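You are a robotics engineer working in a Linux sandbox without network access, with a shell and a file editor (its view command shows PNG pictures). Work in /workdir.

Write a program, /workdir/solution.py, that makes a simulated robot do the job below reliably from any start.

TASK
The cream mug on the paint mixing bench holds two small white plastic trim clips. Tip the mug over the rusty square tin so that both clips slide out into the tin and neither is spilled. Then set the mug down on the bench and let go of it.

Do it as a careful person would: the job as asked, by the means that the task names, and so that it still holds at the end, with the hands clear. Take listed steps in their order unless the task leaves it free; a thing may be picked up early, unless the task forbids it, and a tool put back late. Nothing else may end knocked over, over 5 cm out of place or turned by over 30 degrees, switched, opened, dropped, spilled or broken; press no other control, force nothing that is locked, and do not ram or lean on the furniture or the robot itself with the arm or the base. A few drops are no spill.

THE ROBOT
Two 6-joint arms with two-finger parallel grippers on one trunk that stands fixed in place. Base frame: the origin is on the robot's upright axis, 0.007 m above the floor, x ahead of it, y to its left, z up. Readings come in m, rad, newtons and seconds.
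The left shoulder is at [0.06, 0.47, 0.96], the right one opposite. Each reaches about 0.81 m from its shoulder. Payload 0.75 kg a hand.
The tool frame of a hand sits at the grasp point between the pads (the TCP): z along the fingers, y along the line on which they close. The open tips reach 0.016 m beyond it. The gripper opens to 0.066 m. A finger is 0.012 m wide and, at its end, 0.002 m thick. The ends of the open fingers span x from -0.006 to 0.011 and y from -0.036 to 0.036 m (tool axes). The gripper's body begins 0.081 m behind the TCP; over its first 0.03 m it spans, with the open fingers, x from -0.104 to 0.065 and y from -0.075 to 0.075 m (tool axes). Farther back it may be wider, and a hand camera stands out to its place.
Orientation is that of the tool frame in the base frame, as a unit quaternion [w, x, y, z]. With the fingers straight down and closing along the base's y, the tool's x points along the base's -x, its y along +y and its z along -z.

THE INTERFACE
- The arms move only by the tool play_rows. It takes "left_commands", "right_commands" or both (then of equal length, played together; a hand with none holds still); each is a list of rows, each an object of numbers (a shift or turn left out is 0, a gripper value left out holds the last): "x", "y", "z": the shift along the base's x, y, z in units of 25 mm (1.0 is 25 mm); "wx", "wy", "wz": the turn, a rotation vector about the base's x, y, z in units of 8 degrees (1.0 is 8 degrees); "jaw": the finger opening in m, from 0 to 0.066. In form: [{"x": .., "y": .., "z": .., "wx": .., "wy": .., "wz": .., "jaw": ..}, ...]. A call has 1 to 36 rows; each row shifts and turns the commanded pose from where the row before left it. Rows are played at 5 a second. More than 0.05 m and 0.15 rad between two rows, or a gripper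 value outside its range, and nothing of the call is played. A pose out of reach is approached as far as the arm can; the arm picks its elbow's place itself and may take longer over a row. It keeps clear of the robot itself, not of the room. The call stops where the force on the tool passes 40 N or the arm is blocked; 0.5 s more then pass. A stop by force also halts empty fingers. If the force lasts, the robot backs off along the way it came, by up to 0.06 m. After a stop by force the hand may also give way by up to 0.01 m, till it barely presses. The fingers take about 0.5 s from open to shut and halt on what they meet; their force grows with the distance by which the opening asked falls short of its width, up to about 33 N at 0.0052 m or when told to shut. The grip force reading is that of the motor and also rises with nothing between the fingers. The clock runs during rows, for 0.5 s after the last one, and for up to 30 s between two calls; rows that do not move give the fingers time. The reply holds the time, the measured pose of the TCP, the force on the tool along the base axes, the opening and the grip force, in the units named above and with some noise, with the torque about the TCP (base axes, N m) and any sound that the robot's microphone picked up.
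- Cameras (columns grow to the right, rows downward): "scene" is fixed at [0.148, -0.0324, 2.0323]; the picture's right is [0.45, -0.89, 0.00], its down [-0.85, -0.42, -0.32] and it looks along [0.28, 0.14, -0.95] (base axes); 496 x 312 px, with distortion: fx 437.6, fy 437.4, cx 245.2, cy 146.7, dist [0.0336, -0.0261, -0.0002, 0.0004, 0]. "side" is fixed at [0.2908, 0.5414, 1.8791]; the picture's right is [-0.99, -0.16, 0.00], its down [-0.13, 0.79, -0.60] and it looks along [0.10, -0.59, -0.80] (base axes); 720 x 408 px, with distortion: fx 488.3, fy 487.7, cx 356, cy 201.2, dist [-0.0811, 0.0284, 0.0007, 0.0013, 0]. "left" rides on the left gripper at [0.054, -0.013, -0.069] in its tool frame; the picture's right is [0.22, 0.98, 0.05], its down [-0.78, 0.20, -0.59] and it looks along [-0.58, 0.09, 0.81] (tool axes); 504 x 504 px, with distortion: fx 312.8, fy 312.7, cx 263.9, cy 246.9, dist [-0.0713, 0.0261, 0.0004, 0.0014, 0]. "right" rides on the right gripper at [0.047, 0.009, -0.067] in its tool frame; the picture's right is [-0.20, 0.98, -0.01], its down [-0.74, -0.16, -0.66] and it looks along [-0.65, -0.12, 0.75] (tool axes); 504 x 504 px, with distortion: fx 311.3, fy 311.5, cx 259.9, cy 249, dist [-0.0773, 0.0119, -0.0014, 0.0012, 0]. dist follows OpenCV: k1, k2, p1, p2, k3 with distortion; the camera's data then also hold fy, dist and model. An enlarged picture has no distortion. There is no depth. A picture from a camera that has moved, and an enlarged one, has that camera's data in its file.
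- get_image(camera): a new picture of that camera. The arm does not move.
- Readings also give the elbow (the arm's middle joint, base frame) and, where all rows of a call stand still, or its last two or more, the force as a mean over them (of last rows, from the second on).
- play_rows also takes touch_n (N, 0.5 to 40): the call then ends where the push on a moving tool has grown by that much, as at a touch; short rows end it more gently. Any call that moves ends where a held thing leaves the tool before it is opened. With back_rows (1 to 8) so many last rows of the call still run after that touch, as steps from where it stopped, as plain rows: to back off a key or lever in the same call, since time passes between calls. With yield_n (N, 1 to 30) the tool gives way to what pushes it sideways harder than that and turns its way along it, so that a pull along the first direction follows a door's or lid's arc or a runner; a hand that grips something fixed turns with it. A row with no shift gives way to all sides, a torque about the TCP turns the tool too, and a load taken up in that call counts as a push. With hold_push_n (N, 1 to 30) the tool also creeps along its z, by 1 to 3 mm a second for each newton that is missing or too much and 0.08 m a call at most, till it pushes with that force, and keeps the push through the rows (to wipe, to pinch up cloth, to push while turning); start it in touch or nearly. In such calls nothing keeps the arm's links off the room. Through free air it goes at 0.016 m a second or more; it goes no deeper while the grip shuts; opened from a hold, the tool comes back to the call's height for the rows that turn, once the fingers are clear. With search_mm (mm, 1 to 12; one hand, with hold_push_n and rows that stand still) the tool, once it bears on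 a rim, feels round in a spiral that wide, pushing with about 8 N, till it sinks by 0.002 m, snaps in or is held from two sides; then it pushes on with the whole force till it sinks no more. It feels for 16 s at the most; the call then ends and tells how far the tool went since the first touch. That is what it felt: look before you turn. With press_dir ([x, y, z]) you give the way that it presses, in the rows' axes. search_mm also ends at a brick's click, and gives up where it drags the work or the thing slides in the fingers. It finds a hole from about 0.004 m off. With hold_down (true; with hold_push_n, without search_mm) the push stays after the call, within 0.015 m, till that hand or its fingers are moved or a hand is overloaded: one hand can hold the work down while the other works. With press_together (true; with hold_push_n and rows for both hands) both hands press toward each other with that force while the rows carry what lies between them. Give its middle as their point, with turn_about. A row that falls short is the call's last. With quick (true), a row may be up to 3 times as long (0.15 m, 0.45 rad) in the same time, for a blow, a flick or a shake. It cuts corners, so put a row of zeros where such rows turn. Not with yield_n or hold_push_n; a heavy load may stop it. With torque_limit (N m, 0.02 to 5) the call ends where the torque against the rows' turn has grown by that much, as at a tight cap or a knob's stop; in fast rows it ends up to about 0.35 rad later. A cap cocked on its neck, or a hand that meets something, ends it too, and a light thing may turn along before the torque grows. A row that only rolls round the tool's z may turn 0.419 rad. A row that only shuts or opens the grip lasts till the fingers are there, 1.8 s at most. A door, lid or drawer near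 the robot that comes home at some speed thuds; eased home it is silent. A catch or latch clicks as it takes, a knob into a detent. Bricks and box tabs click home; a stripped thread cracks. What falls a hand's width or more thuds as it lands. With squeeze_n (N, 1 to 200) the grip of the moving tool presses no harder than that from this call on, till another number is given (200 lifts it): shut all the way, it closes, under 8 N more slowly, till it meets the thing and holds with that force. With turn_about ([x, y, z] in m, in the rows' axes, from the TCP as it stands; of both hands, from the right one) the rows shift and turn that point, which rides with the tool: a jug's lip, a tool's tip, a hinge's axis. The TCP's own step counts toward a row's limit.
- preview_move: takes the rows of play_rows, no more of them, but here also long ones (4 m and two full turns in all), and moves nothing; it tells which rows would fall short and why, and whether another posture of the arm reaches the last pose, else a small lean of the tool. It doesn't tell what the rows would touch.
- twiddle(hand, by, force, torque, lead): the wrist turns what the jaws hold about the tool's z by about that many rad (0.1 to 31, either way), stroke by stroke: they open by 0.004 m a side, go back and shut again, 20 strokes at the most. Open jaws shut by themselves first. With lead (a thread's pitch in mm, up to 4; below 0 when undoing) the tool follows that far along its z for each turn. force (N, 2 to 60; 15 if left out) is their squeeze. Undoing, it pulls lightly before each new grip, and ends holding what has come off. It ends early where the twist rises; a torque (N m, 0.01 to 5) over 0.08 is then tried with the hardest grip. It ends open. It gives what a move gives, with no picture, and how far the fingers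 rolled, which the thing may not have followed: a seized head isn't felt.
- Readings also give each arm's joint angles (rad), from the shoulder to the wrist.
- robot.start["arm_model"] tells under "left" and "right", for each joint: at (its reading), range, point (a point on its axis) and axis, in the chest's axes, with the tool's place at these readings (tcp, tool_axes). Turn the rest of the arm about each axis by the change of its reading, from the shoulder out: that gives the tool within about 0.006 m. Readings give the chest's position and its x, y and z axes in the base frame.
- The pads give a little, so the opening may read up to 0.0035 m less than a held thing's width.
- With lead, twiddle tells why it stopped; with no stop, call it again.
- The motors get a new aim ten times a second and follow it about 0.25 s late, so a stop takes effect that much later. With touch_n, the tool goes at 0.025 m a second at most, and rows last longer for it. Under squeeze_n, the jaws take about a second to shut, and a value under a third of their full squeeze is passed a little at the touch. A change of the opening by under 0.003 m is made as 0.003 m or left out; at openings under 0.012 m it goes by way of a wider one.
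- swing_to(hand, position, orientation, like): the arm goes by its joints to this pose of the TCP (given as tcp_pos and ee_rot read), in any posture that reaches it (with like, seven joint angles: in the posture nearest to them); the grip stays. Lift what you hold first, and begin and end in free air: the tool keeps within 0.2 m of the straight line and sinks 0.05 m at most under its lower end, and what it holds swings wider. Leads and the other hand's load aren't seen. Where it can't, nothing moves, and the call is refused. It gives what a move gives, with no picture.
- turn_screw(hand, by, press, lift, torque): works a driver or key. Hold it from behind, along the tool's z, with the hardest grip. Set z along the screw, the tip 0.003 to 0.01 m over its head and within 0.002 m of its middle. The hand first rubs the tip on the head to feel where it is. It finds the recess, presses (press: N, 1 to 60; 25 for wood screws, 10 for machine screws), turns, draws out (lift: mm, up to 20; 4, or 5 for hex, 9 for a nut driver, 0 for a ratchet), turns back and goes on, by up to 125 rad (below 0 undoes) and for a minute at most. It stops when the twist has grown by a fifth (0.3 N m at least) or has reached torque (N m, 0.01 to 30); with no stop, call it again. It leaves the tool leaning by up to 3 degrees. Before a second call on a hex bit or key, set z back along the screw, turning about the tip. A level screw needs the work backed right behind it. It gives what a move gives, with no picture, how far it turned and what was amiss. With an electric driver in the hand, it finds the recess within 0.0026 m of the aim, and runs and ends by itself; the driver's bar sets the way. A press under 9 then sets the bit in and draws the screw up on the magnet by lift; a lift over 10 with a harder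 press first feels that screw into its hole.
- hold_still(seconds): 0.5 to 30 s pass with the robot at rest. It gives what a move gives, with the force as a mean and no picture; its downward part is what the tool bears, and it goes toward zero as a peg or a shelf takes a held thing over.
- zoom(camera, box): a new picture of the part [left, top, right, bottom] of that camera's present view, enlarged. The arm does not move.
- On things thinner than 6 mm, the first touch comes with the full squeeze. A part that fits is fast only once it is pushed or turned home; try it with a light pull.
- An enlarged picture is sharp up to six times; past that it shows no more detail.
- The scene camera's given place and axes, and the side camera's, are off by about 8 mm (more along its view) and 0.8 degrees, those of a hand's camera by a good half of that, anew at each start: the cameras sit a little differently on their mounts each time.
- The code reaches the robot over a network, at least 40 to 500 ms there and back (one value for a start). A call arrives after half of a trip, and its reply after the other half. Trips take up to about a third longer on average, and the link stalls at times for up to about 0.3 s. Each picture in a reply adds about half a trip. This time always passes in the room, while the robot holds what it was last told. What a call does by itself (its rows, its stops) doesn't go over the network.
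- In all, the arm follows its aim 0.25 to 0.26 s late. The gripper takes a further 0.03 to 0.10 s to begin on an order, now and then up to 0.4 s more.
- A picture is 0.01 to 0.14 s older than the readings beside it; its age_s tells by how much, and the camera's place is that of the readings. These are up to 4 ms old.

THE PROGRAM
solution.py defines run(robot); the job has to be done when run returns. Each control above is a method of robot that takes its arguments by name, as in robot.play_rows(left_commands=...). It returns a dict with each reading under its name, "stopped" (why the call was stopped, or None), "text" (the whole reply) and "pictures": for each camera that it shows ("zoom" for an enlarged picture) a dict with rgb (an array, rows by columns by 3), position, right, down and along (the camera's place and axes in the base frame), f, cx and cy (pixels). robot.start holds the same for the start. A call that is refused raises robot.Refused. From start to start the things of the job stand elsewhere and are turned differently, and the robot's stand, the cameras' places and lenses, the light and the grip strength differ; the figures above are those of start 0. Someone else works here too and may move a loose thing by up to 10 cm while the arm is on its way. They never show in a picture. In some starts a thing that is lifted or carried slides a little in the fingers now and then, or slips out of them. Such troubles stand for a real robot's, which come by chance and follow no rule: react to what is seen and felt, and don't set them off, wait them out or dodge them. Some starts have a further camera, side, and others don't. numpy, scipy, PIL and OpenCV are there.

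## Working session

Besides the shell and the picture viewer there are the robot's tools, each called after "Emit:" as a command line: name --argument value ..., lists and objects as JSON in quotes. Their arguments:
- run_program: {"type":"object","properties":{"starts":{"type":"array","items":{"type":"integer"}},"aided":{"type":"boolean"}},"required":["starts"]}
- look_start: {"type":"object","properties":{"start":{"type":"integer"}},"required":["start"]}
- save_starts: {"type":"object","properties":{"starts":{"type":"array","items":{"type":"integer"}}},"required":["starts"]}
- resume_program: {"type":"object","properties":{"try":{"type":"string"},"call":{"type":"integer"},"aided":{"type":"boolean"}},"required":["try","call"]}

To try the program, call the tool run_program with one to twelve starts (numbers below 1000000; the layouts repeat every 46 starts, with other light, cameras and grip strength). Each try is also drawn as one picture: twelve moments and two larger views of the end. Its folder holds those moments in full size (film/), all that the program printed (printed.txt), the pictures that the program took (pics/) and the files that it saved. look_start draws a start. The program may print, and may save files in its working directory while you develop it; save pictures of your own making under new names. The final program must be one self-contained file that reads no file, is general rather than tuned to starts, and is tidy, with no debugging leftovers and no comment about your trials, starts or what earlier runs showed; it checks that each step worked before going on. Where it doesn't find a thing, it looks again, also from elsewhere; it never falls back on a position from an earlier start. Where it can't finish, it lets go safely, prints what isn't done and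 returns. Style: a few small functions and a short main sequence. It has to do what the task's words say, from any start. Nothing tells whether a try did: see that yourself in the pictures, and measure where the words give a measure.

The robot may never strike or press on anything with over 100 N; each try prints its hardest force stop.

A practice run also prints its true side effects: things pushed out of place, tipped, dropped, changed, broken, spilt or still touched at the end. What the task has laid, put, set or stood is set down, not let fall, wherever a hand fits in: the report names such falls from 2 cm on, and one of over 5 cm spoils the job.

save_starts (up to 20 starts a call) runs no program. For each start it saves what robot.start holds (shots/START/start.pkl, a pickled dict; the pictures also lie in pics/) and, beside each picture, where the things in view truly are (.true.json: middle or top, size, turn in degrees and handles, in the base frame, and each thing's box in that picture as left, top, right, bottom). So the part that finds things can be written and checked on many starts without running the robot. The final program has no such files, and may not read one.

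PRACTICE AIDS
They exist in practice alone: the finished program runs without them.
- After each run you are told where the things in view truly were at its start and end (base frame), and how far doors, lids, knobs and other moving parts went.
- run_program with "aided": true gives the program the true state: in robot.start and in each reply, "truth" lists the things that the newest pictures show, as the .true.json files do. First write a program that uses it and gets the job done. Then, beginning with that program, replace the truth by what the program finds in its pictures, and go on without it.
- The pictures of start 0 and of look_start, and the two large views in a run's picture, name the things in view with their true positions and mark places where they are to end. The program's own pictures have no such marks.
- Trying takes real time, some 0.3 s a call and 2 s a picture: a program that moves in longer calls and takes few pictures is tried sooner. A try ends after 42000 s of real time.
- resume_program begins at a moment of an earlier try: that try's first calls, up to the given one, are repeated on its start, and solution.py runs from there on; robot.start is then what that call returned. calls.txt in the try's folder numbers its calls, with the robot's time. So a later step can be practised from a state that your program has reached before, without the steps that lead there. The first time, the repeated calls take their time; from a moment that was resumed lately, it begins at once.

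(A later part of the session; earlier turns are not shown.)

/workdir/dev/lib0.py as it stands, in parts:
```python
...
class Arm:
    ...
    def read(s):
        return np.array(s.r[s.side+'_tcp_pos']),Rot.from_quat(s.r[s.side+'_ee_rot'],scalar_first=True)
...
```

```bash
cd /workdir && cat dev/main.py dev/dbg.py > solution.py && python3 -c "import ast;ast.parse(open('solution.py').read())" && cat dev/ov.py dev/t11.py dev/t8.py
```

```text
"""python3 dev/ov.py out.png ncols rundir:idx ...   overlay of logged fits"""
import sys,pickle,cv2,numpy as np
sys.path.insert(0,'dev')
from main import *
_c={}
def load(run,i):
    if run not in _c: _c[run]=pickle.load(open(f'runs/{run}/data.pkl','rb'))
    d=_c[run][i]; pic=dict(d['pic']); pic['rgb']=cv2.imdecode(pic['rgb'],1)
    v=View(pic); v.pose=d['pose']; v.free=np.unpackbits(d['free'])[:v.light.size].reshape(v.light.shape).astype(np.float32)
    return v,d
def draw(v,thing,pose,text='',size=600,gain=1.0):
    im=np.clip(v.picture['rgb'][...,::-1].astype(np.float32)*gain,0,255).astype(np.uint8); k=size/max(im.shape[:2])
    im=cv2.resize(im,None,fx=k,fy=k,interpolation=cv2.INTER_CUBIC); out=np.zeros((size,size,3),np.uint8); out[:im.shape[0],:im.shape[1]]=im[:size,:size]
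    if thing is not None:
        pts,_=thing.outline((inv(pose)@v.pose)[:3,3])
        for p in v.pixels(place(pose,pts)): cv2.circle(out,(int((p.real+.5)*k),int((p.imag+.5)*k)),1,(0,0,255),-1)
    cv2.putText(out,text,(4,16),0,0.5,(0,255,255),1); return out
def grid(ims,n):
    ims=ims+[np.zeros_like(ims[0])]*(-len(ims)%n); return np.vstack([np.hstack(ims[i:i+n]) for i in range(0,len(ims),n)])
if __name__=='__main__':
    ims=[]; n=int(sys.argv[2])
    for a in sys.argv[3:]:
        run,ids=a.split(':')
        for i in ids.split(','):
            v,d=load(run,int(i)); ims.append(draw(v,{'mug':MUG,'tin':TIN}.get(d['thing']),d['found'],f"{run}:{i} {d['who']} {d['score']:.2f}",size=min(600,1600//n)))
    cv2.imwrite(sys.argv[1],grid(ims,n))
import sys; sys.path.insert(0,'dev')
from t8 import *
from multiprocessing import Pool
A={a.side:a for a in arms}
def one(s):
    L=layout(s)
    if not L: return ''
    class Rb:
        start=pickle.load(open(f'shots/{s}/start.pkl','rb'))
        def get_image(camera): return Rb.start
    mug,tin,th=L; t=time.time(); o='%2d'%(s%46); E=Eyes(Rb,A); cups=E.cups(mug); P=Planner(A,tin,cups); o+=str([c[:2].round(2).tolist() for c in cups] or '')
    for a in arms:
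        c,_,sk=Planner({0:a},tin,cups).best(P.hooking,mug,HOOK_SKEWS); o+=' %s %.3f %3d|'%(a.side[0],c,sk)
    try:
        a,sk,spot=P.plan(mug,E.litter); o+=' %s skew %d'%(a.side,sk)
        if spot is not None:
            o+=' %.3f'%P.shifting(a,mug,sk,spot)
            c,a,sk=P.best(P.hooking,spot,HOOK_SKEWS); o+=' spot %s turn %.0f lit %.3f tin %.3f then %s %d %.3f'%(np.round(gap(mug,spot)[0][:2],2),gap(mug,spot)[1][2],E.litter(mug,spot[None,:3,3])[0],norm(gap(spot,tin)[0]),a.side,sk,c); mug=spot
        e,y=P.pouring(a,lifting(a,mug,sk)[-1]); o+=' pour %.3f off %.0f'%(e,y-heading(tin[:3,3]-a.shoulder))
        class B(Arm): pose=tipping(a,tin,y,0)
        b=B(R,a.side); ls=P.landing_spot(b,mug); o+=' land turn %.0f %.3f'%(gap(mug,ls)[1][2],P.strain(a,lifting(a,ls,90*a.sense)[::-1]+[landing(a,ls),approach(a,ls,90*a.sense)[2]]))
    except Trouble as e: o+=str(e)
    return o+' %.1fs'%(time.time()-t)
if __name__=='__main__':
    for o in Pool(2).map(one,range(20) if len(sys.argv)<2 else sorted(int(x.split('/')[1]) for x in glob.glob('shots/*'))[20:]): print(o)
import sys,json,glob,pickle,time; sys.path.insert(0,'dev')
from main import *
class R: start=pickle.load(open('shots/0/start.pkl','rb'))
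arms=[Arm(R,s) for s in ('right','left')]
def layout(s):
    th={}
    for f in glob.glob(f'shots/{s}/pics/*.true.json'):
        d=json.load(open(f)); d=d if isinstance(d,list) else d.get('things',d)
        for t in d: th[(t['name'],tuple(t.get('centre',t.get('top',[]))))]=t
    m=[t for t in th.values() if t['name']=='mug']; n=[t for t in th.values() if t['name']=='rusty brush tin']
    if not(m and n): return None
    m,n=m[0],n[0]; z=m['foot_top_z'][0]
    return frame((*m['centre'][:2],z),m['yaw']+180)@frame((0.019,0,0)),frame((*n['centre'][:2],z),n['yaw']),list(th.values())
if __name__=='__main__':
  for s in range(20):
    L=layout(s)
    if not L: continue
    mug,tin,th=L; t=time.time(); o=''
    for a in arms:
        c,_,sk=best_grip([a],mug,tin); P=approach(a,mug,sk); Q=lifting(a,P[-1]); w=way_to_pour(a,Q[-1],inv(P[3])@mug,tin)
        o+=' | %s %.3f skew %3d grip %.3f pour %.3f off %3.0f'%(a.side[0],c,sk,a.stretch([a.home]+P+Q),w[0],w[1]-heading(tin[:3,3]-a.shoulder))
    print('%2d'%s,o,'%.1fs'%(time.time()-t))
```

Emit:
run_program --starts '[0,9,17,12]' --aided true

```text
start 0: the program ran to its end; ended at 192 s after 141 calls; force stops 0; side effects: none; picture: runs/017_start0/film.png
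truly, at the start (base frame, m): mug middle [0.481, 0.006, 0.92], turned 174.0 degrees; rusty brush tin middle [0.477, 0.16, 0.935], turned -106.0 degrees; trim clip middle [0.511, 0.002, 0.889], turned -96.0 degrees; masking tape roll middle [0.334, 0.512, 0.885], turned -90.0 degrees; spray gun cup middle [0.332, 0.666, 0.93], turned -104.0 degrees; masking tape roll middle [0.395, 0.32, 0.885], turned -140.0 degrees; spray gun cup middle [0.471, 0.661, 0.93], turned -105.0 degrees; gun washer start button middle [0.572, 0.698, 0.943], slid to -0.0 (shut 0.0, open 0.004); engine enamel tin middle [0.346, 0.811, 0.922], turned -105.0 degrees; mixing cup middle [0.6, -0.283, 0.928], turned -92.0 degrees; stirring stick middle [0.33, -0.148, 0.877], turned -86.0 degrees; mixing bench middle drawer middle [0.421, 0.503, 0.733], slid to 0.0268 (shut 0.0, open 0.336)
truly, at the end (base frame, m): mug middle [0.478, 0.168, 0.922], turned -104.0 degrees; rusty brush tin middle [0.478, 0.169, 0.935], turned -110.0 degrees; masking tape roll middle [0.334, 0.512, 0.885], turned -90.0 degrees; spray gun cup middle [0.332, 0.666, 0.93], turned -104.0 degrees; masking tape roll middle [0.395, 0.32, 0.885], turned -140.0 degrees; spray gun cup middle [0.471, 0.661, 0.93], turned -105.0 degrees; engine enamel tin middle [0.346, 0.811, 0.922], turned -105.0 degrees; gun washer start button middle [0.572, 0.698, 0.943], slid to -0.0 (shut 0.0, open 0.004); stirring stick middle [0.329, -0.15, 0.877], turned -86.0 degrees; mixing cup middle [0.6, -0.283, 0.928], turned -92.0 degrees
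truly, parts that move: gun washer start button slides from 0 (shut) to 4 (open) mm: -0 at the start, -0 to -0 on the way, -0 at the end; mixing bench middle drawer slides from 0 (shut) to 336 (open) mm: 26.8 at the start, 26.8 to 26.8 on the way, 26.8 at the end; mixing bench right drawer slides from 0 (shut) to 336 (open) mm: 0 at the start, 0 to 0 on the way, 0 at the end; kitchen scale tare button slides from 0 (shut) to 2 (open) mm: -0 at the start, -0 to -0 on the way, -0 at the end
Trouble: no camera shows the mug standing on the bench
Not done: the mug is not seen standing on the bench.

start 9: the program ran to its end; ended at 230 s after 194 calls; force stops 0; side effects: none; picture: runs/017_start9/film.png
truly, at the start (base frame, m): mug middle [0.455, -0.114, 0.936], turned 164.0 degrees; rusty brush tin middle [0.46, 0.053, 0.951], turned -110.0 degrees; trim clip middle [0.459, -0.115, 0.904], turned -106.0 degrees; trim clip middle [0.484, -0.122, 0.904], turned -106.0 degrees; masking tape roll middle [0.333, 0.462, 0.901], turned -91.0 degrees; spray gun cup middle [0.334, 0.617, 0.946], turned -105.0 degrees; masking tape roll middle [0.331, 0.292, 0.901], turned -103.0 degrees; spray gun cup middle [0.473, 0.609, 0.946], turned -106.0 degrees; stirring stick middle [0.345, -0.25, 0.892], turned -94.0 degrees; engine enamel tin middle [0.351, 0.761, 0.937], turned -107.0 degrees; gun washer start button middle [0.575, 0.643, 0.958], slid to -0.0 (shut 0.0, open 0.004); mixing cup middle [0.602, -0.327, 0.944], turned -131.0 degrees; mixing bench middle drawer middle [0.446, 0.45, 0.749], slid to 0.0 (shut 0.0, open 0.336)
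truly, at the end (base frame, m): mug middle [0.455, -0.114, 0.936], turned 164.0 degrees; rusty brush tin middle [0.46, 0.053, 0.951], turned -110.0 degrees; trim clip middle [0.459, -0.115, 0.904], turned -106.0 degrees; trim clip middle [0.484, -0.122, 0.904], turned -106.0 degrees; masking tape roll middle [0.333, 0.462, 0.901], turned -91.0 degrees; spray gun cup middle [0.334, 0.617, 0.946], turned -105.0 degrees; masking tape roll middle [0.331, 0.292, 0.901], turned -103.0 degrees; spray gun cup middle [0.473, 0.609, 0.946], turned -106.0 degrees; stirring stick middle [0.345, -0.25, 0.892], turned -94.0 degrees; engine enamel tin middle [0.351, 0.761, 0.937], turned -107.0 degrees; gun washer start button middle [0.575, 0.643, 0.958], slid to -0.0 (shut 0.0, open 0.004); mixing cup middle [0.602, -0.327, 0.944], turned -131.0 degrees; mixing bench middle drawer middle [0.446, 0.45, 0.749], slid to 0.0 (shut 0.0, open 0.336)
truly, parts that move: gun washer start button slides from 0 (shut) to 4 (open) mm: -0 at the start, -0 to -0 on the way, -0 at the end; mixing bench middle drawer slides from 0 (shut) to 336 (open) mm: 0 at the start, 0 to 0 on the way, 0 at the end; mixing bench right drawer slides from 0 (shut) to 336 (open) mm: 0 at the start, 0 to 0 on the way, 0 at the end
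Trouble: the mug is not where it was
Trouble: the mug is not where it was
Trouble: it found no way there; nothing moved
Trouble: the mug is not where it was
Trouble: the mug is not where it was
Trouble: the mug is not where it was
Trouble: the mug is not where it was
Trouble: the mug is not where it was
Trouble: the mug is not where it was
Not done: the clips are not in the tin.

start 17: the program ran to its end; ended at 87 s after 78 calls; force stops 0; side effects: none; picture: runs/017_start17/film.png
truly, at the start (base frame, m): mug middle [0.489, -0.12, 0.922], turned -175.0 degrees; rusty brush tin middle [0.408, 0.132, 0.937], turned 20.0 degrees; trim clip middle [0.494, -0.12, 0.89], turned -85.0 degrees; trim clip middle [0.52, -0.118, 0.89], turned -85.0 degrees; masking tape roll middle [0.387, 0.492, 0.887], turned -89.0 degrees; spray gun cup middle [0.383, 0.646, 0.932], turned -103.0 degrees; masking tape roll middle [0.41, 0.354, 0.887], turned -69.0 degrees; stirring stick middle [0.387, -0.254, 0.878], turned -81.0 degrees; spray gun cup middle [0.522, 0.643, 0.932], turned -104.0 degrees; engine enamel tin middle [0.395, 0.791, 0.923], turned -105.0 degrees; gun washer start button middle [0.622, 0.681, 0.944], slid to -0.0 (shut 0.0, open 0.004)
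truly, at the end (base frame, m): mug middle [0.478, -0.129, 0.922], turned -167.0 degrees; rusty brush tin middle [0.408, 0.132, 0.937], turned 20.0 degrees; trim clip middle [0.373, 0.169, 0.885], turned -55.0 degrees; trim clip middle [0.418, 0.086, 0.883], turned 99.0 degrees; masking tape roll middle [0.387, 0.492, 0.887], turned -89.0 degrees; spray gun cup middle [0.383, 0.646, 0.932], turned -103.0 degrees; masking tape roll middle [0.41, 0.354, 0.887], turned -69.0 degrees; stirring stick middle [0.387, -0.254, 0.878], turned -81.0 degrees; spray gun cup middle [0.522, 0.643, 0.932], turned -104.0 degrees; engine enamel tin middle [0.395, 0.791, 0.923], turned -105.0 degrees; gun washer start button middle [0.622, 0.681, 0.944], slid to -0.0 (shut 0.0, open 0.004)
truly, parts that move: gun washer start button slides from 0 (shut) to 4 (open) mm: -0 at the start, -0 to -0 on the way, -0 at the end
The mug has been emptied over the tin and stands on the bench.

start 12: the program ran to its end; ended at 129 s after 103 calls; force stops 0; side effects: mug tipped; picture: runs/017_start12/film.png
truly, at the start (base frame, m): mug middle [0.468, -0.112, 0.928], turned 175.0 degrees; rusty brush tin middle [0.563, 0.181, 0.943], turned 93.0 degrees; masking tape roll middle [0.364, 0.532, 0.933], turned 106.0 degrees; masking tape roll middle [0.405, 0.342, 0.933], turned -55.0 degrees; spray gun cup middle [0.351, 0.685, 0.938], turned -100.0 degrees; spray gun cup middle [0.49, 0.691, 0.938], turned -101.0 degrees; stirring stick middle [0.432, -0.254, 0.884], turned -57.0 degrees; engine enamel tin middle [0.355, 0.831, 0.929], turned -101.0 degrees; gun washer start button middle [0.588, 0.735, 0.95], slid to -0.0 (shut 0.0, open 0.004)
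truly, at the end (base frame, m): mug middle [0.438, -0.025, 0.911], turned -175.0 degrees; rusty brush tin middle [0.563, 0.181, 0.943], turned 93.0 degrees; masking tape roll middle [0.364, 0.532, 0.933], turned 106.0 degrees; masking tape roll middle [0.405, 0.342, 0.933], turned -55.0 degrees; spray gun cup middle [0.351, 0.685, 0.938], turned -100.0 degrees; stirring stick middle [0.432, -0.254, 0.884], turned -57.0 degrees; spray gun cup middle [0.49, 0.691, 0.938], turned -101.0 degrees; engine enamel tin middle [0.355, 0.831, 0.929], turned -101.0 degrees; gun washer start button middle [0.588, 0.735, 0.95], slid to -0.0 (shut 0.0, open 0.004)
truly, parts that move: gun washer start button slides from 0 (shut) to 4 (open) mm: -0 at the start, -0 to -0 on the way, -0 at the end; mixing bench right drawer slides from 0 (shut) to 336 (open) mm: 0 at the start, 0 to 0 on the way, 0 at the end; kitchen scale tare button slides from 0 (shut) to 2 (open) mm: -0 at the start, -0 to -0 on the way, -0 at the end; mixing bench middle drawer slides from 0 (shut) to 336 (open) mm: 0 at the start, 0 to 0 on the way, 0 at the end
Trouble: no camera shows the mug standing on the bench
Not done: the mug is not seen standing on the bench.
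```

```bash
cd /workdir && python3 dev/g.py 017; cut -c1-190 runs/017_start0/log.txt | awk 'NR>8' | head -150
```

```text
017_start0  <.46> rGRIP9.5/33 shift_mug <.46> <.46> lGRIP9.2/33 aim[.39 T27/10 ypr -90,6,-24 w6.4/33] <.43> !! {T118 -26,-1,49} {T140 -53,-2,53} {T154 -72,-5,64} {T164 -89,-6,76} pou[.45 T165/164 ypr -88,-8,10 w6.4/33] lan[.43 T8/10 ypr -94,3,-3 w5.3/32] sin[.33 T25/27 ypr -91,-5,8 w5.3/33] <.46> <.37> cameras <.48> <.56> 
     Trouble: no camera shows the mug standing on the bench / Not done: the mug is not seen standing on the bench. / 
017_start12  <.17> <.41> lGRIP10.1/30 aim[.52 T15/16 ypr -100,8,10 w7.2/21] <.44> aim[.51 T18/18 ypr -100,8,11 w7.2/21] <.44> {T111 -7,-15,43} !! {T127 -36,-18,44} {T141 -58,-11,50} pou[.38 T142/141 ypr -93,-2,13 w6.8/20] lan[.35 T15/17 ypr -94,-4,16 w5.8/33] sin[.41 T20/19 ypr -88,-5,19 w5.8/33] <.46> <.46> cameras <.34> <.55> 
     Trouble: no camera shows the mug standing on the bench / Not done: the mug is not seen standing on the bench. / 
017_start17  <.47> rGRIP9.1/26 aim[.47 T20/11 ypr 105,-1,-23 w6.8/18] <.20> aim[.51 T14/11 ypr 94,-1,-16 w6.8/18] <.40> {T106 16,5,62} ! {T122 -15,6,60} ! {T135 -37,6,62} pou[.30 T146/135 ypr 92,-4,-24 w6.7/19] pou[.36 T130/135 ypr 102,-3,-7 w6.7/19] lan[.41 T9/14 ypr 88,-14,1 w6.5/18] sin[.44 T11/25 ypr 90,6,-6 w6.5/18] <.46> 
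     OK / 
017_start9  <.36> <.36> <.36> <.35> <.36> <.36> <.37> <.36> <.36> <.37> <.36> <.36> <.36> <.36> <.36> <.36> <.37> 
     Trouble: the mug is not where it was / Trouble: the mug is not where it was / Trouble: it found no way there; nothing moved / Trouble: the mug is not where it was / Trouble: the mug is not where it was / Trouble: the mug is not where it was / Trouble: the mug is not where it was / Trouble: the mug is not where it was / Trouble: the mug is not where it was / Not done: the clips are not in the tin. 
  fit 6 locate tin 0.46 451.9 136.8 891.4 -16.4 0.0 0.0 | off -2.0 -5.0 7.0 0.3 0.0 0.0
14.6 r close_in 1 302.5 -14.3 1059.9 -6.4 42.2 0.2 w 66.1/0 F 23 e0.007 j132,-85,-92 ([0.481, 0.006, 0.92], 174.0, 0) 
  fit 7 find_own_fingers fingers 0.82 306.9 -16.6 1059.7 -6.4 42.2 0.2 | off 3.6 -1.8 3.0 0.0 0.0 -0.0
  fit 8 locate mug 0.58 494.2 -6.0 871.9 -8.4 -2.0 1.4 | off 18.1 12.1 -26.2 -2.0 -2.0 1.4
  fit 9 locate mug 0.58 494.4 -6.0 871.8 -8.3 -2.3 1.3 | off 0.2 0.0 -0.1 0.0 -0.3 -0.0
17.5 r close_in 3 315.8 -6.2 1042.9 -5.3 39.9 4.5 w 66.1/0 F 5 e0.002 j130,-81,-86 ([0.481, 0.006, 0.92], 174.0, 0) 
18.8 r close_in 3 317.1 -1.6 1023.6 -5.4 39.6 4.5 w 66.1/0 F 6 e0.003 j129,-79,-83 ([0.481, 0.006, 0.92], 174.0, 0) 
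  fit 10 find_own_fingers fingers 0.81 317.1 -1.6 1023.6 -5.4 39.6 4.5 | off 0.0 -0.0 0.0 -0.0 0.0 0.0
  fit 11 locate mug 0.59 495.4 -5.8 871.5 -8.5 -1.7 1.7 | off 1.0 0.4 -0.4 -0.2 0.6 0.3
  fit 12 locate mug 0.59 495.5 -5.8 871.5 -8.5 -1.7 1.7 | off 0.0 -0.0 -0.0 0.0 0.0 -0.0
22.1 r close_in 5 350.2 11.3 952.4 -7.6 20.7 1.9 w 66.1/0 F 5 e0.003 j108,-78,-67 ([0.481, 0.006, 0.92], 174.0, 0) 
  fit 13 find_own_fingers fingers 0.80 350.2 11.3 952.4 -7.6 20.7 1.9 | off -0.0 0.0 0.0 -0.0 0.0 -0.0
  fit 14 locate mug 0.65 496.6 -6.2 871.4 -8.3 -0.5 2.0 | off 1.2 -0.2 -0.1 0.2 1.2 0.3
  fit 15 locate mug 0.65 496.5 -6.2 871.3 -8.4 -0.3 2.0 | off -0.1 -0.0 -0.1 -0.1 0.2 -0.0
26.0 r jaw 8 351.1 11.8 952.8 -7.5 20.1 2.1 w 24.1/0 F 6 e0.003 j107,-78,-66 ([0.481, 0.006, 0.92], 174.0, 0) 
27.5 r close_in 4 387.8 4.6 941.5 -7.9 21.6 1.6 w 24.1/0 F 18 e0.003 j107,-74,-68 ([0.481, 0.006, 0.92], 174.0, 0) 
28.4 r close_in 1 389.8 7.7 944.1 -7.8 21.7 1.7 w 24.1/0 F 19 e0.003 j107,-74,-69 ([0.481, 0.006, 0.92], 174.0, 0) 
  fit 16 close_in mug 0.62 497.3 -4.9 872.9 -8.4 -0.3 2.0 | off 0.6 1.4 1.5 -0.0 0.0 -0.0
30.3 r take 3 407.8 5.5 937.1 -8.2 21.9 1.8 w 24.1/0 F 18 e0.003 j107,-73,-69 ([0.481, 0.006, 0.92], 174.0, 0) 
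32.1 r take 5 438.9 2.2 926.5 -7.7 22.0 2.0 w 24.1/0 F 20 e0.007 j106,-69,-70 ([0.481, 0.006, 0.92], 174.0, 0) 
34.8 r jaw 8 439.9 4.2 927.4 -7.1 21.7 2.4 w 9.5/33 F 17 e0.007 j105,-69,-70 ([0.481, 0.006, 0.92], 174.0, 0) 
35.9 r shift_mug 2 439.6 3.4 928.1 -7.4 22.1 1.7 w 9.5/33 F 5 e0.008 j106,-69,-71 ([0.48, 0.005, 0.921], 173.0, 1) 
37.2 r shift_mug 3 439.5 3.4 929.2 -7.8 22.6 0.6 w 9.5/33 F 10 e0.011 j107,-69,-72 ([0.48, 0.005, 0.921], 173.0, 2) 
38.5 r shift_mug 3 440.3 4.0 933.6 -8.0 22.6 -0.0 w 9.5/33 F 10 e0.014 j107,-70,-74 ([0.481, 0.005, 0.924], 173.0, 4) 
39.6 r shift_mug 2 440.3 4.8 935.8 -8.3 22.8 -0.4 w 9.5/33 F 10 e0.017 j108,-70,-75 ([0.481, 0.006, 0.925], 173.0, 5) 
42.2 r shift_mug 9 430.2 -13.6 945.1 15.4 22.8 3.4 w 9.5/33 F 21 e0.005 j89,-44,-61 ([0.468, 0.003, 0.928], -165.0, 10) 
43.3 r shift_mug 2 429.9 -14.2 944.7 15.6 22.3 3.6 w 9.5/33 F 19 e0.005 j88,-44,-59 ([0.467, 0.003, 0.928], -165.0, 10) 
44.4 r shift_mug 2 428.8 -15.9 942.2 15.9 22.1 3.9 w 9.5/33 F 19 e0.005 j87,-44,-58 ([0.466, 0.002, 0.927], -164.0, 8) 
46.9 r shift_mug 9 420.5 -35.6 939.2 38.4 22.5 3.5 w 10.1/1 F 17 e0.008 j42,-25,-29 ([0.451, -0.007, 0.924], -143.0, 5) 
47.9 r shift_mug 1 418.4 -35.9 943.3 38.3 20.4 3.1 w 8.4/33 F 4 e0.007 j39,-27,-26 ([0.446, -0.009, 0.924], -143.0, 2) 
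49.2 r shift_mug 3 418.8 -33.9 939.4 38.6 19.4 3.1 w 8.4/33 F 8 e0.007 j36,-29,-23 ([0.447, -0.007, 0.921], -143.0, 3) 
50.6 r shift_mug 3 420.0 -32.5 938.5 38.7 18.0 3.0 w 8.4/33 F 13 e0.006 j34,-31,-22 ([0.448, -0.006, 0.921], -142.0, 4) 
51.9 r shift_mug 2 419.6 -33.4 938.0 38.7 16.9 3.2 w 8.4/33 F 16 e0.006 j33,-33,-20 ([0.448, -0.006, 0.921], -142.0, 5) 
53.4 r shift_mug 4 418.7 -33.0 935.0 38.0 20.5 2.3 w 8.4/33 F 24 e0.007 j39,-28,-27 ([0.447, -0.006, 0.922], -142.0, 7) 
54.5 r shift_mug 2 418.4 -32.8 933.4 38.7 20.9 2.6 w 8.4/33 F 22 e0.007 j38,-28,-26 ([0.447, -0.006, 0.922], -142.0, 9) 
55.5 r shift_mug 1 418.9 -38.1 909.8 38.2 23.1 2.5 w 8.4/33 F 15 e0.007 j37,-28,-24 ([0.444, -0.015, 0.92], -144.0, 34) 
57.0 r shift_mug 4 418.3 -41.4 906.3 37.2 25.4 1.5 w 8.1/33 F 5 e0.008 j42,-26,-30 ([0.442, -0.018, 0.919], -143.0, 37) 
58.7 r shift_mug 5 420.2 -38.7 912.6 36.8 27.3 1.2 w 8.1/33 F 11 e0.009 j50,-23,-38 ([0.445, -0.014, 0.921], -143.0, 30) 
60.6 r shift_mug 5 419.1 -30.1 930.4 38.4 21.9 2.4 w 8.1/33 F 18 e0.008 j41,-27,-28 ([0.446, -0.004, 0.928], -142.0, 20) 
61.6 r shift_mug 1 416.8 -32.8 928.2 38.8 21.8 2.6 w 8.1/33 F 19 e0.007 j39,-27,-26 ([0.443, -0.006, 0.926], -142.0, 20) 
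63.9 r jaw 8 418.7 -33.8 936.9 38.5 20.8 2.5 w 23.5/0 F 13 e0.007 j39,-28,-26 ([0.459, 0.004, 0.92], -142.0, 0) 
66.0 r retire 7 369.2 -72.9 968.5 38.3 20.2 2.6 w 23.5/0 F 15 e0.007 j44,-30,-30 ([0.459, 0.004, 0.92], -142.0, 0) 
68.2 r retire 7 369.5 -72.4 1128.7 38.7 -3.9 -0.0 w 23.5/0 F 7 e0.005 j36,-39,-31 ([0.459, 0.004, 0.92], -142.0, 0) 
74.3 r jaw 8 303.6 -469.7 1150.2 170.5 87.9 170.5 w 66.1/0 F 8 einf j0,109,0 ([0.459, 0.004, 0.92], -142.0, 0) 
  fit 17 recognise mug 0.47 454.9 -2.7 883.4 37.2 0.0 0.0 | off -5.1 -2.7 3.4 37.2 0.0 0.0
  fit 18 locate mug 0.50 450.8 -4.5 896.8 36.9 0.0 0.0 | off -4.3 1.0 13.4 -0.3 0.0 0.0
  fit 19 locate mug 0.51 450.2 -4.5 899.1 36.9 0.0 0.0 | off -0.5 0.3 2.2 0.0 0.0 0.0
  fit 20 recognise tin 0.44 455.7 141.3 883.8 -106.5 0.0 0.0 | off -14.3 -8.7 3.8 -106.5 0.0 0.0
  fit 21 locate tin 0.46 452.0 136.7 891.2 -106.3 0.0 0.0 | off 5.4 -2.3 7.4 0.1 0.0 0.0
83.9 l take 7 302.1 -1.6 1054.3 -24.0 42.1 1.0 w 66.1/0 F 16 e0.004 j135,-56,-112 ([0.459, 0.004, 0.92], -142.0, 0) 
  fit 22 recognise tin 0.43 455.8 141.7 883.6 -106.5 0.0 0.0 | off -14.2 -8.3 3.6 -106.5 0.0 0.0
  fit 23 locate tin 0.46 452.0 136.8 891.0 -106.3 0.0 0.0 | off 5.8 -2.3 7.4 0.1 0.0 0.0
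86.2 l close_in 1 303.3 -3.2 1054.9 -24.9 42.3 0.1 w 66.1/0 F 15 e0.004 j136,-55,-112 ([0.459, 0.004, 0.92], -142.0, 0) 
  fit 24 find_own_fingers fingers 0.84 307.2 -6.6 1056.9 -24.9 42.3 0.1 | off 2.3 -1.4 4.8 0.0 0.0 -0.0
  fit 25 locate mug 0.61 475.1 13.7 880.1 36.7 -1.8 -1.0 | off 30.9 -0.4 -19.0 -0.2 -1.8 -1.0
  fit 26 locate mug 0.61 475.3 13.6 880.1 36.8 -1.8 -1.1 | off 0.1 -0.1 -0.0 0.1 -0.0 -0.1
88.8 l close_in 2 323.4 9.3 1025.9 -24.1 40.9 1.7 w 66.1/0 F 11 e0.004 j131,-49,-109 ([0.459, 0.004, 0.92], -142.0, 0) 
  fit 27 find_own_fingers fingers 0.83 323.6 9.2 1025.8 -24.1 40.9 1.7 | off 0.2 0.0 0.1 -0.0 0.0 0.0
  fit 28 locate mug 0.62 474.4 12.7 879.2 36.9 -1.6 -1.2 | off -1.3 -0.2 -0.9 0.1 0.2 -0.1
  fit 29 locate mug 0.62 474.5 12.6 879.2 36.8 -1.6 -1.2 | off 0.0 -0.1 0.0 -0.0 0.0 -0.0
92.0 l close_in 5 349.1 3.8 975.0 -25.8 19.6 -0.1 w 66.1/0 F 6 e0.005 j81,-44,-58 ([0.459, 0.004, 0.92], -142.0, 0) 
93.1 l close_in 2 349.6 3.5 963.1 -25.9 19.4 0.1 w 66.1/0 F 5 e0.004 j78,-45,-55 ([0.459, 0.004, 0.92], -142.0, 0) 
  fit 30 find_own_fingers fingers 0.82 349.5 3.5 963.1 -25.9 19.4 0.1 | off -0.1 -0.0 -0.0 -0.0 0.0 -0.0
  fit 31 locate mug 0.68 473.9 9.1 877.3 35.5 -2.6 -1.8 | off -2.6 -2.5 -1.8 -1.4 -1.0 -0.6
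  fit 32 locate mug 0.68 474.1 9.1 877.3 35.5 -2.7 -1.8 | off 0.1 -0.1 -0.0 -0.0 -0.0 -0.1
97.1 l jaw 8 350.1 4.6 961.3 -25.5 19.3 0.3 w 24.1/0 F 7 e0.004 j78,-45,-54 ([0.459, 0.004, 0.92], -142.0, 0) 
98.7 l close_in 4 377.7 -13.8 941.8 -26.0 19.5 1.8 w 24.1/0 F 13 e0.005 j76,-42,-55 ([0.459, 0.004, 0.92], -142.0, 0) 
99.6 l close_in 1 380.4 -14.2 943.5 -26.0 19.5 1.8 w 24.1/0 F 12 e0.005 j76,-42,-56 ([0.459, 0.004, 0.92], -142.0, 0) 
  fit 33 close_in mug 0.62 473.9 9.6 876.5 35.5 -2.7 -1.8 | off 0.2 0.6 -0.8 -0.0 0.0 0.0
101.5 l take 3 395.6 -21.4 939.1 -25.9 19.5 1.5 w 24.1/0 F 14 e0.005 j76,-41,-56 ([0.459, 0.004, 0.92], -142.0, 0) 
103.3 l take 5 424.0 -37.5 926.7 -26.1 18.8 1.8 w 24.1/0 F 16 e0.005 j74,-39,-57 ([0.459, 0.004, 0.92], -142.0, 0) 
105.9 l jaw 8 425.0 -36.9 926.2 -26.0 18.9 1.7 w 9.2/33 F 14 e0.005 j74,-38,-57 ([0.459, 0.004, 0.92], -141.0, 0) 
108.5 l pour 7 415.6 -33.8 974.9 -41.0 -2.1 0.2 w 6.7/33 F 17 e0.004 j27,-50,-19 ([0.442, 0.018, 0.961], -131.0, 12) 
110.1 l pour 4 415.0 -32.2 1005.2 -41.0 -2.5 -0.1 w 6.7/33 F 18 e0.004 j28,-47,-21 ([0.442, 0.02, 0.99], -131.0, 12) 
112.6 l pour 9 417.8 -34.4 1121.2 -40.6 -4.5 0.1 w 6.7/33 F 14 e0.006 j38,-34,-35 ([0.443, 0.018, 1.106], -131.0, 11) 
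114.9 l aim 7 474.2 118.5 1151.1 -31.2 -6.5 -0.5 w 6.4/33 F 17 e0.006 j26,-34,-23 ([0.491, 0.174, 1.134], -122.0, 11) 
116.0 l aim 2 470.7 122.6 1142.4 -31.1 -6.9 -0.3 w 6.4/33 F 10 e0.005 j24,-37,-21 ([0.488, 0.178, 1.126], -122.0, 10) 
  fit 34 sightings mug 0.39 502.1 189.6 1128.7 62.1 -24.0 -13.4 | off 4.0 -7.3 69.7 -1.9 -38.4 -5.8
  SEEN 0.39 T27 hand -62.0 -13.3 40.6 -90.1 5.8 -24.4
  fit 35 locate tin 0.43 459.1 138.3 869.8 -106.1 0.0 0.0 | off 16.8 -12.4 1.2 0.2 0.0 0.0
123.8 l pour 23 456.6 112.6 1131.2 -27.4 -3.1 -107.4 w 6.4/33 F 12 e0.005 j40,-37,72 ([0.436, 0.098, 1.088], 70.0, 116) 
125.2 l pour 3 456.5 110.0 1143.2 -29.7 -6.6 -110.4 w 6.4/33 F 13 e0.005 j33,-39,81 ([0.436, 0.094, 1.101], 73.0, 118)  heard: thud, thud
  LIP T118 -26,-1,49
126.9 l pour 5 461.9 120.9 1148.9 -27.4 -7.0 -133.8 w 6.4/33 F 14 e0.005 j35,-39,103 ([0.435, 0.093, 1.121], 69.0, 140) 
  LIP T140 -53,-2,53
128.4 l pour 4 465.2 127.4 1149.9 -27.7 -6.8 -149.9 w 6.4/33 F 16 e0.005 j33,-38,120 ([0.434, 0.095, 1.136], 66.0, 154) 
  LIP T154 -72,-5,64
130.2 l pour 4 466.2 131.7 1148.3 -27.3 -6.0 -164.4 w 6.4/33 F 15 e0.005 j34,-37,134 ([0.433, 0.098, 1.147], 65.0, 164) 
  LIP T164 -89,-6,76
132.1 l pour 6 466.4 132.0 1148.1 -27.0 -5.9 -164.9 w 6.4/33 F 15 e0.005 j34,-37,134 ([0.434, 0.099, 1.147], 65.0, 164) 
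  fit 36 sightings mug 0.45 394.1 65.2 1208.6 -114.7 4.7 -165.5 | off -35.7 12.6 -64.8 -4.2 34.6 7.2
  SEEN 0.45 T165 hand -85.6 -19.6 75.0 -88.1 -8.5 10.0
137.6 l pour 15 462.0 126.2 1141.3 -33.3 -3.0 -61.3 w 6.2/33 F 12 e0.007 j23,-30,41 ([0.459, 0.15, 1.091], -128.0, 69) 
138.7 l pour 2 460.2 129.4 1159.1 -30.0 -7.8 -59.9 w 6.2/33 F 11 e0.005 j28,-37,34 ([0.459, 0.153, 1.108], -136.0, 67) 
141.2 l pour 9 454.6 111.8 1140.3 -33.6 -5.2 -0.5 w 5.6/33 F 9 e0.006 j25,-35,-21 ([0.466, 0.171, 1.125], -123.0, 9) 
142.2 l land 1 454.8 111.2 1132.1 -33.5 -5.4 -0.3 w 5.6/33 F 4 e0.005 j24,-36,-21 ([0.464, 0.171, 1.116], -123.0, 10) 
144.5 l land 8 440.7 -65.8 1118.4 -25.5 -4.5 0.7 w 5.6/33 F 18 e0.004 j66,-45,-62 ([0.443, -0.006, 1.103], -115.0, 10) 
146.8 l land 8 442.2 -64.3 1009.6 -24.9 -4.8 -0.0 w 5.3/32 F 4 e0.004 j54,-54,-44 ([0.444, -0.005, 0.994], -114.0, 10) 
  fit 37 sightings mug 0.43 449.5 -0.6 944.2 69.4 -2.1 -7.6 | off 0.7 9.2 10.1 2.3 -12.4 -3.5
  SEEN 0.43 T8 hand -59.8 -24.3 65.0 -94.2 2.6 -2.7
150.3 l sink 4 454.9 -68.4 983.1 -25.3 6.9 -1.1 w 5.3/33 F 14 e0.005 j67,-43,-54 ([0.454, -0.008, 0.972], -113.0, 18) 
151.5 l sink 2 460.6 -74.4 979.8 -26.0 11.7 -2.4 w 5.3/33 F 19 e0.005 j76,-38,-61 ([0.459, -0.015, 0.97], -112.0, 23) 
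152.8 l sink 2 466.5 -75.5 967.3 -26.6 14.9 -3.1 w 5.3/33 F 18 e0.006 j81,-36,-65 ([0.464, -0.016, 0.959], -112.0, 26) 
153.7 l sink 1 467.0 -77.3 954.9 -26.8 16.8 -3.1 w 5.3/34 F 20 e0.006 j83,-34,-67 ([0.465, -0.018, 0.947], -112.0, 28) 
154.6 l sink 1 468.2 -77.9 945.8 -27.0 17.2 -3.1 w 5.3/32 F 16 e0.006 j83,-34,-66 ([0.466, -0.018, 0.938], -112.0, 28) 
155.6 l sink 1 468.2 -78.6 941.9 -27.2 17.1 -3.2 w 5.3/33 F 11 e0.006 j82,-34,-65 ([0.467, -0.019, 0.934], -112.0, 28) 
156.5 l sink 1 468.4 -78.9 940.6 -27.2 16.9 -3.0 w 5.3/32 F 14 e0.006 j81,-34,-64 ([0.467, -0.019, 0.933], -112.0, 28) 
157.4 l sink 1 468.6 -79.8 941.1 -27.5 16.5 -2.9 w 5.3/33 F 10 e0.006 j80,-34,-64 ([0.467, -0.02, 0.933], -113.0, 27) 
  fit 38 sightings mug 0.33 441.2 -22.0 885.9 66.3 10.6 22.3 | off -31.4 17.8 -10.0 -1.4 11.0 5.4
  SEEN 0.33 T25 hand -51.4 -27.1 61.4 -90.6 -5.3 8.4
162.7 l jaw 8 467.0 -81.1 940.8 -27.7 16.6 -2.9 w 24.1/0 F 3 e0.006 j80,-34,-64 ([0.469, -0.013, 0.933], -114.0, 25) 
165.0 l retire 8 414.1 -47.1 935.7 -26.8 18.5 -1.6 w 24.4/1 F 20 e0.005 j76,-39,-56 ([0.445, -0.007, 0.921], -126.0, 1) 
167.3 l retire 8 414.7 -55.2 1125.0 -27.5 -3.8 -0.1 w 24.9/2 F 10 e0.004 j65,-45,-60 ([0.45, -0.024, 1.087], -112.0, 23) 
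174.6 l jaw 8 304.6 469.4 1152.3 -176.6 88.2 -176.3 w 66.1/0 F 2 einf j0,109,-0 ([0.478, 0.168, 0.922], -104.0, 0) 
  fit 39 recognise mug 0.24 466.7 167.6 880.5 111.6 0.0 0.0 | off -3.3 7.6 0.5 111.6 0.0 0.0
  fit 40 locate mug 0.28 463.9 165.6 877.5 109.8 0.0 0.0 | off -0.9 3.4 -3.0 -1.7 0.0 0.0
  fit 41 locate mug 0.26 464.3 165.2 877.1 -71.9 0.0 0.0 | off 0.4 0.2 -0.4 1.3 0.0 0.0
  fit 42 recognise mug 0.31 309.3 461.7 877.1 -135.9 0.0 0.0 | off -0.7 -28.3 -2.9 -135.9 0.0 0.0
  fit 43 locate mug 0.33 309.6 463.8 869.4 -131.3 0.0 0.0 | off -1.7 -1.3 -7.6 4.7 0.0 0.0
  fit 44 recognise tin 0.43 456.5 149.9 884.3 -20.1 0.0 0.0 | off -33.5 9.9 4.3 -20.1 0.0 0.0
  fit 45 locate tin 0.46 452.9 146.6 891.8 -19.9 0.0 0.0 | off -2.3 -4.3 7.5 0.3 0.0 0.0
  fit 46 recognise mug 0.31 473.4 187.0 881.9 79.9 0.0 0.0 | off 3.4 17.0 1.9 79.9 0.0 0.0
  fit 47 locate mug 0.32 476.1 185.6 880.6 76.4 0.0 0.0 | off -0.9 -3.0 -1.2 -3.5 0.0 0.0
  fit 48 locate mug 0.32 476.2 185.5 880.2 76.4 0.0 0.0 | off -0.1 -0.1 -0.4 -1.0 0.0 0.0
  fit 49 recognise mug 0.19 226.3 -435.9 879.3 124.0 0.0 0.0 | off 6.3 -15.9 -0.7 124.0 0.0 0.0
  fit 50 locate mug 0.14 228.3 -434.0 875.9 120.0 0.0 0.0 | off 0.5 -2.8 -3.4 -4.0 0.0 0.0
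  fit 51 locate mug 0.12 228.3 -432.6 874.4 -100.4 0.0 0.0 | off -1.3 -0.2 -1.6 0.6 0.0 0.0
  fit 52 recognise tin 0.36 471.0 166.4 877.9 -19.3 0.0 0.0 | off -39.0 -3.6 -2.1 -19.3 0.0 0.0
  fit 53 locate tin 0.37 474.3 173.3 887.0 -19.6 0.0 0.0 | off 0.9 7.5 9.1 -0.3 0.0 0.0
184.7 r cameras 12 296.1 -470.3 1165.8 66.1 47.4 -0.4 w 66.1/0 F 5 einf j43,105,-91 ([0.478, 0.168, 0.922], -104.0, 0) 
  fit 54 recognise mug 0.48 545.0 186.1 871.6 -131.9 -6.4 3.7 | off 105.0 -43.9 -8.4 -131.9 -6.4 3.7
  fit 55 locate mug 0.49 540.0 177.9 877.5 -104.6 -12.3 -2.1 | off 10.0 1.9 4.7 27.2 -5.0 -2.4
  fit 56 recognise tin 0.51 503.1 153.5 884.8 -113.8 -1.0 -0.1 | off 23.1 73.5 4.8 -113.8 -1.0 -0.1
  fit 57 locate tin 0.48 506.8 160.6 883.7 -116.4 0.4 0.6 | off -8.0 0.5 -0.9 -2.6 1.5 0.6
190.1 l cameras 12 295.2 472.2 1162.8 -66.1 47.6 0.2 w 66.1/0 F 4 einf j43,105,-91 ([0.478, 0.168, 0.922], -104.0, 0) 
  fit 58 recognise mug 0.29 444.7 168.2 870.4 128.0 2.9 0.7 | off -55.3 28.2 -9.6 128.0 2.9 0.7
  fit 59 locate mug 0.28 437.5 182.5 876.0 143.2 -1.6 -0.6 | off 15.4 -3.0 6.4 15.3 -4.2 -2.0
  fit 60 locate mug 0.28 436.3 184.2 877.6 68.6 -1.2 1.7 | off 1.2 1.7 1.5 0.4 -0.2 0.3
  fit 61 recognise tin 0.62 465.3 188.5 869.3 -18.7 1.2 0.6 | off 25.3 -31.5 -10.7 -18.7 1.2 0.6
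  fit 62 locate tin 0.56 466.4 189.0 871.0 -18.2 1.2 0.5 | off 0.8 0.8 1.8 0.4 -0.1 -0.1
```

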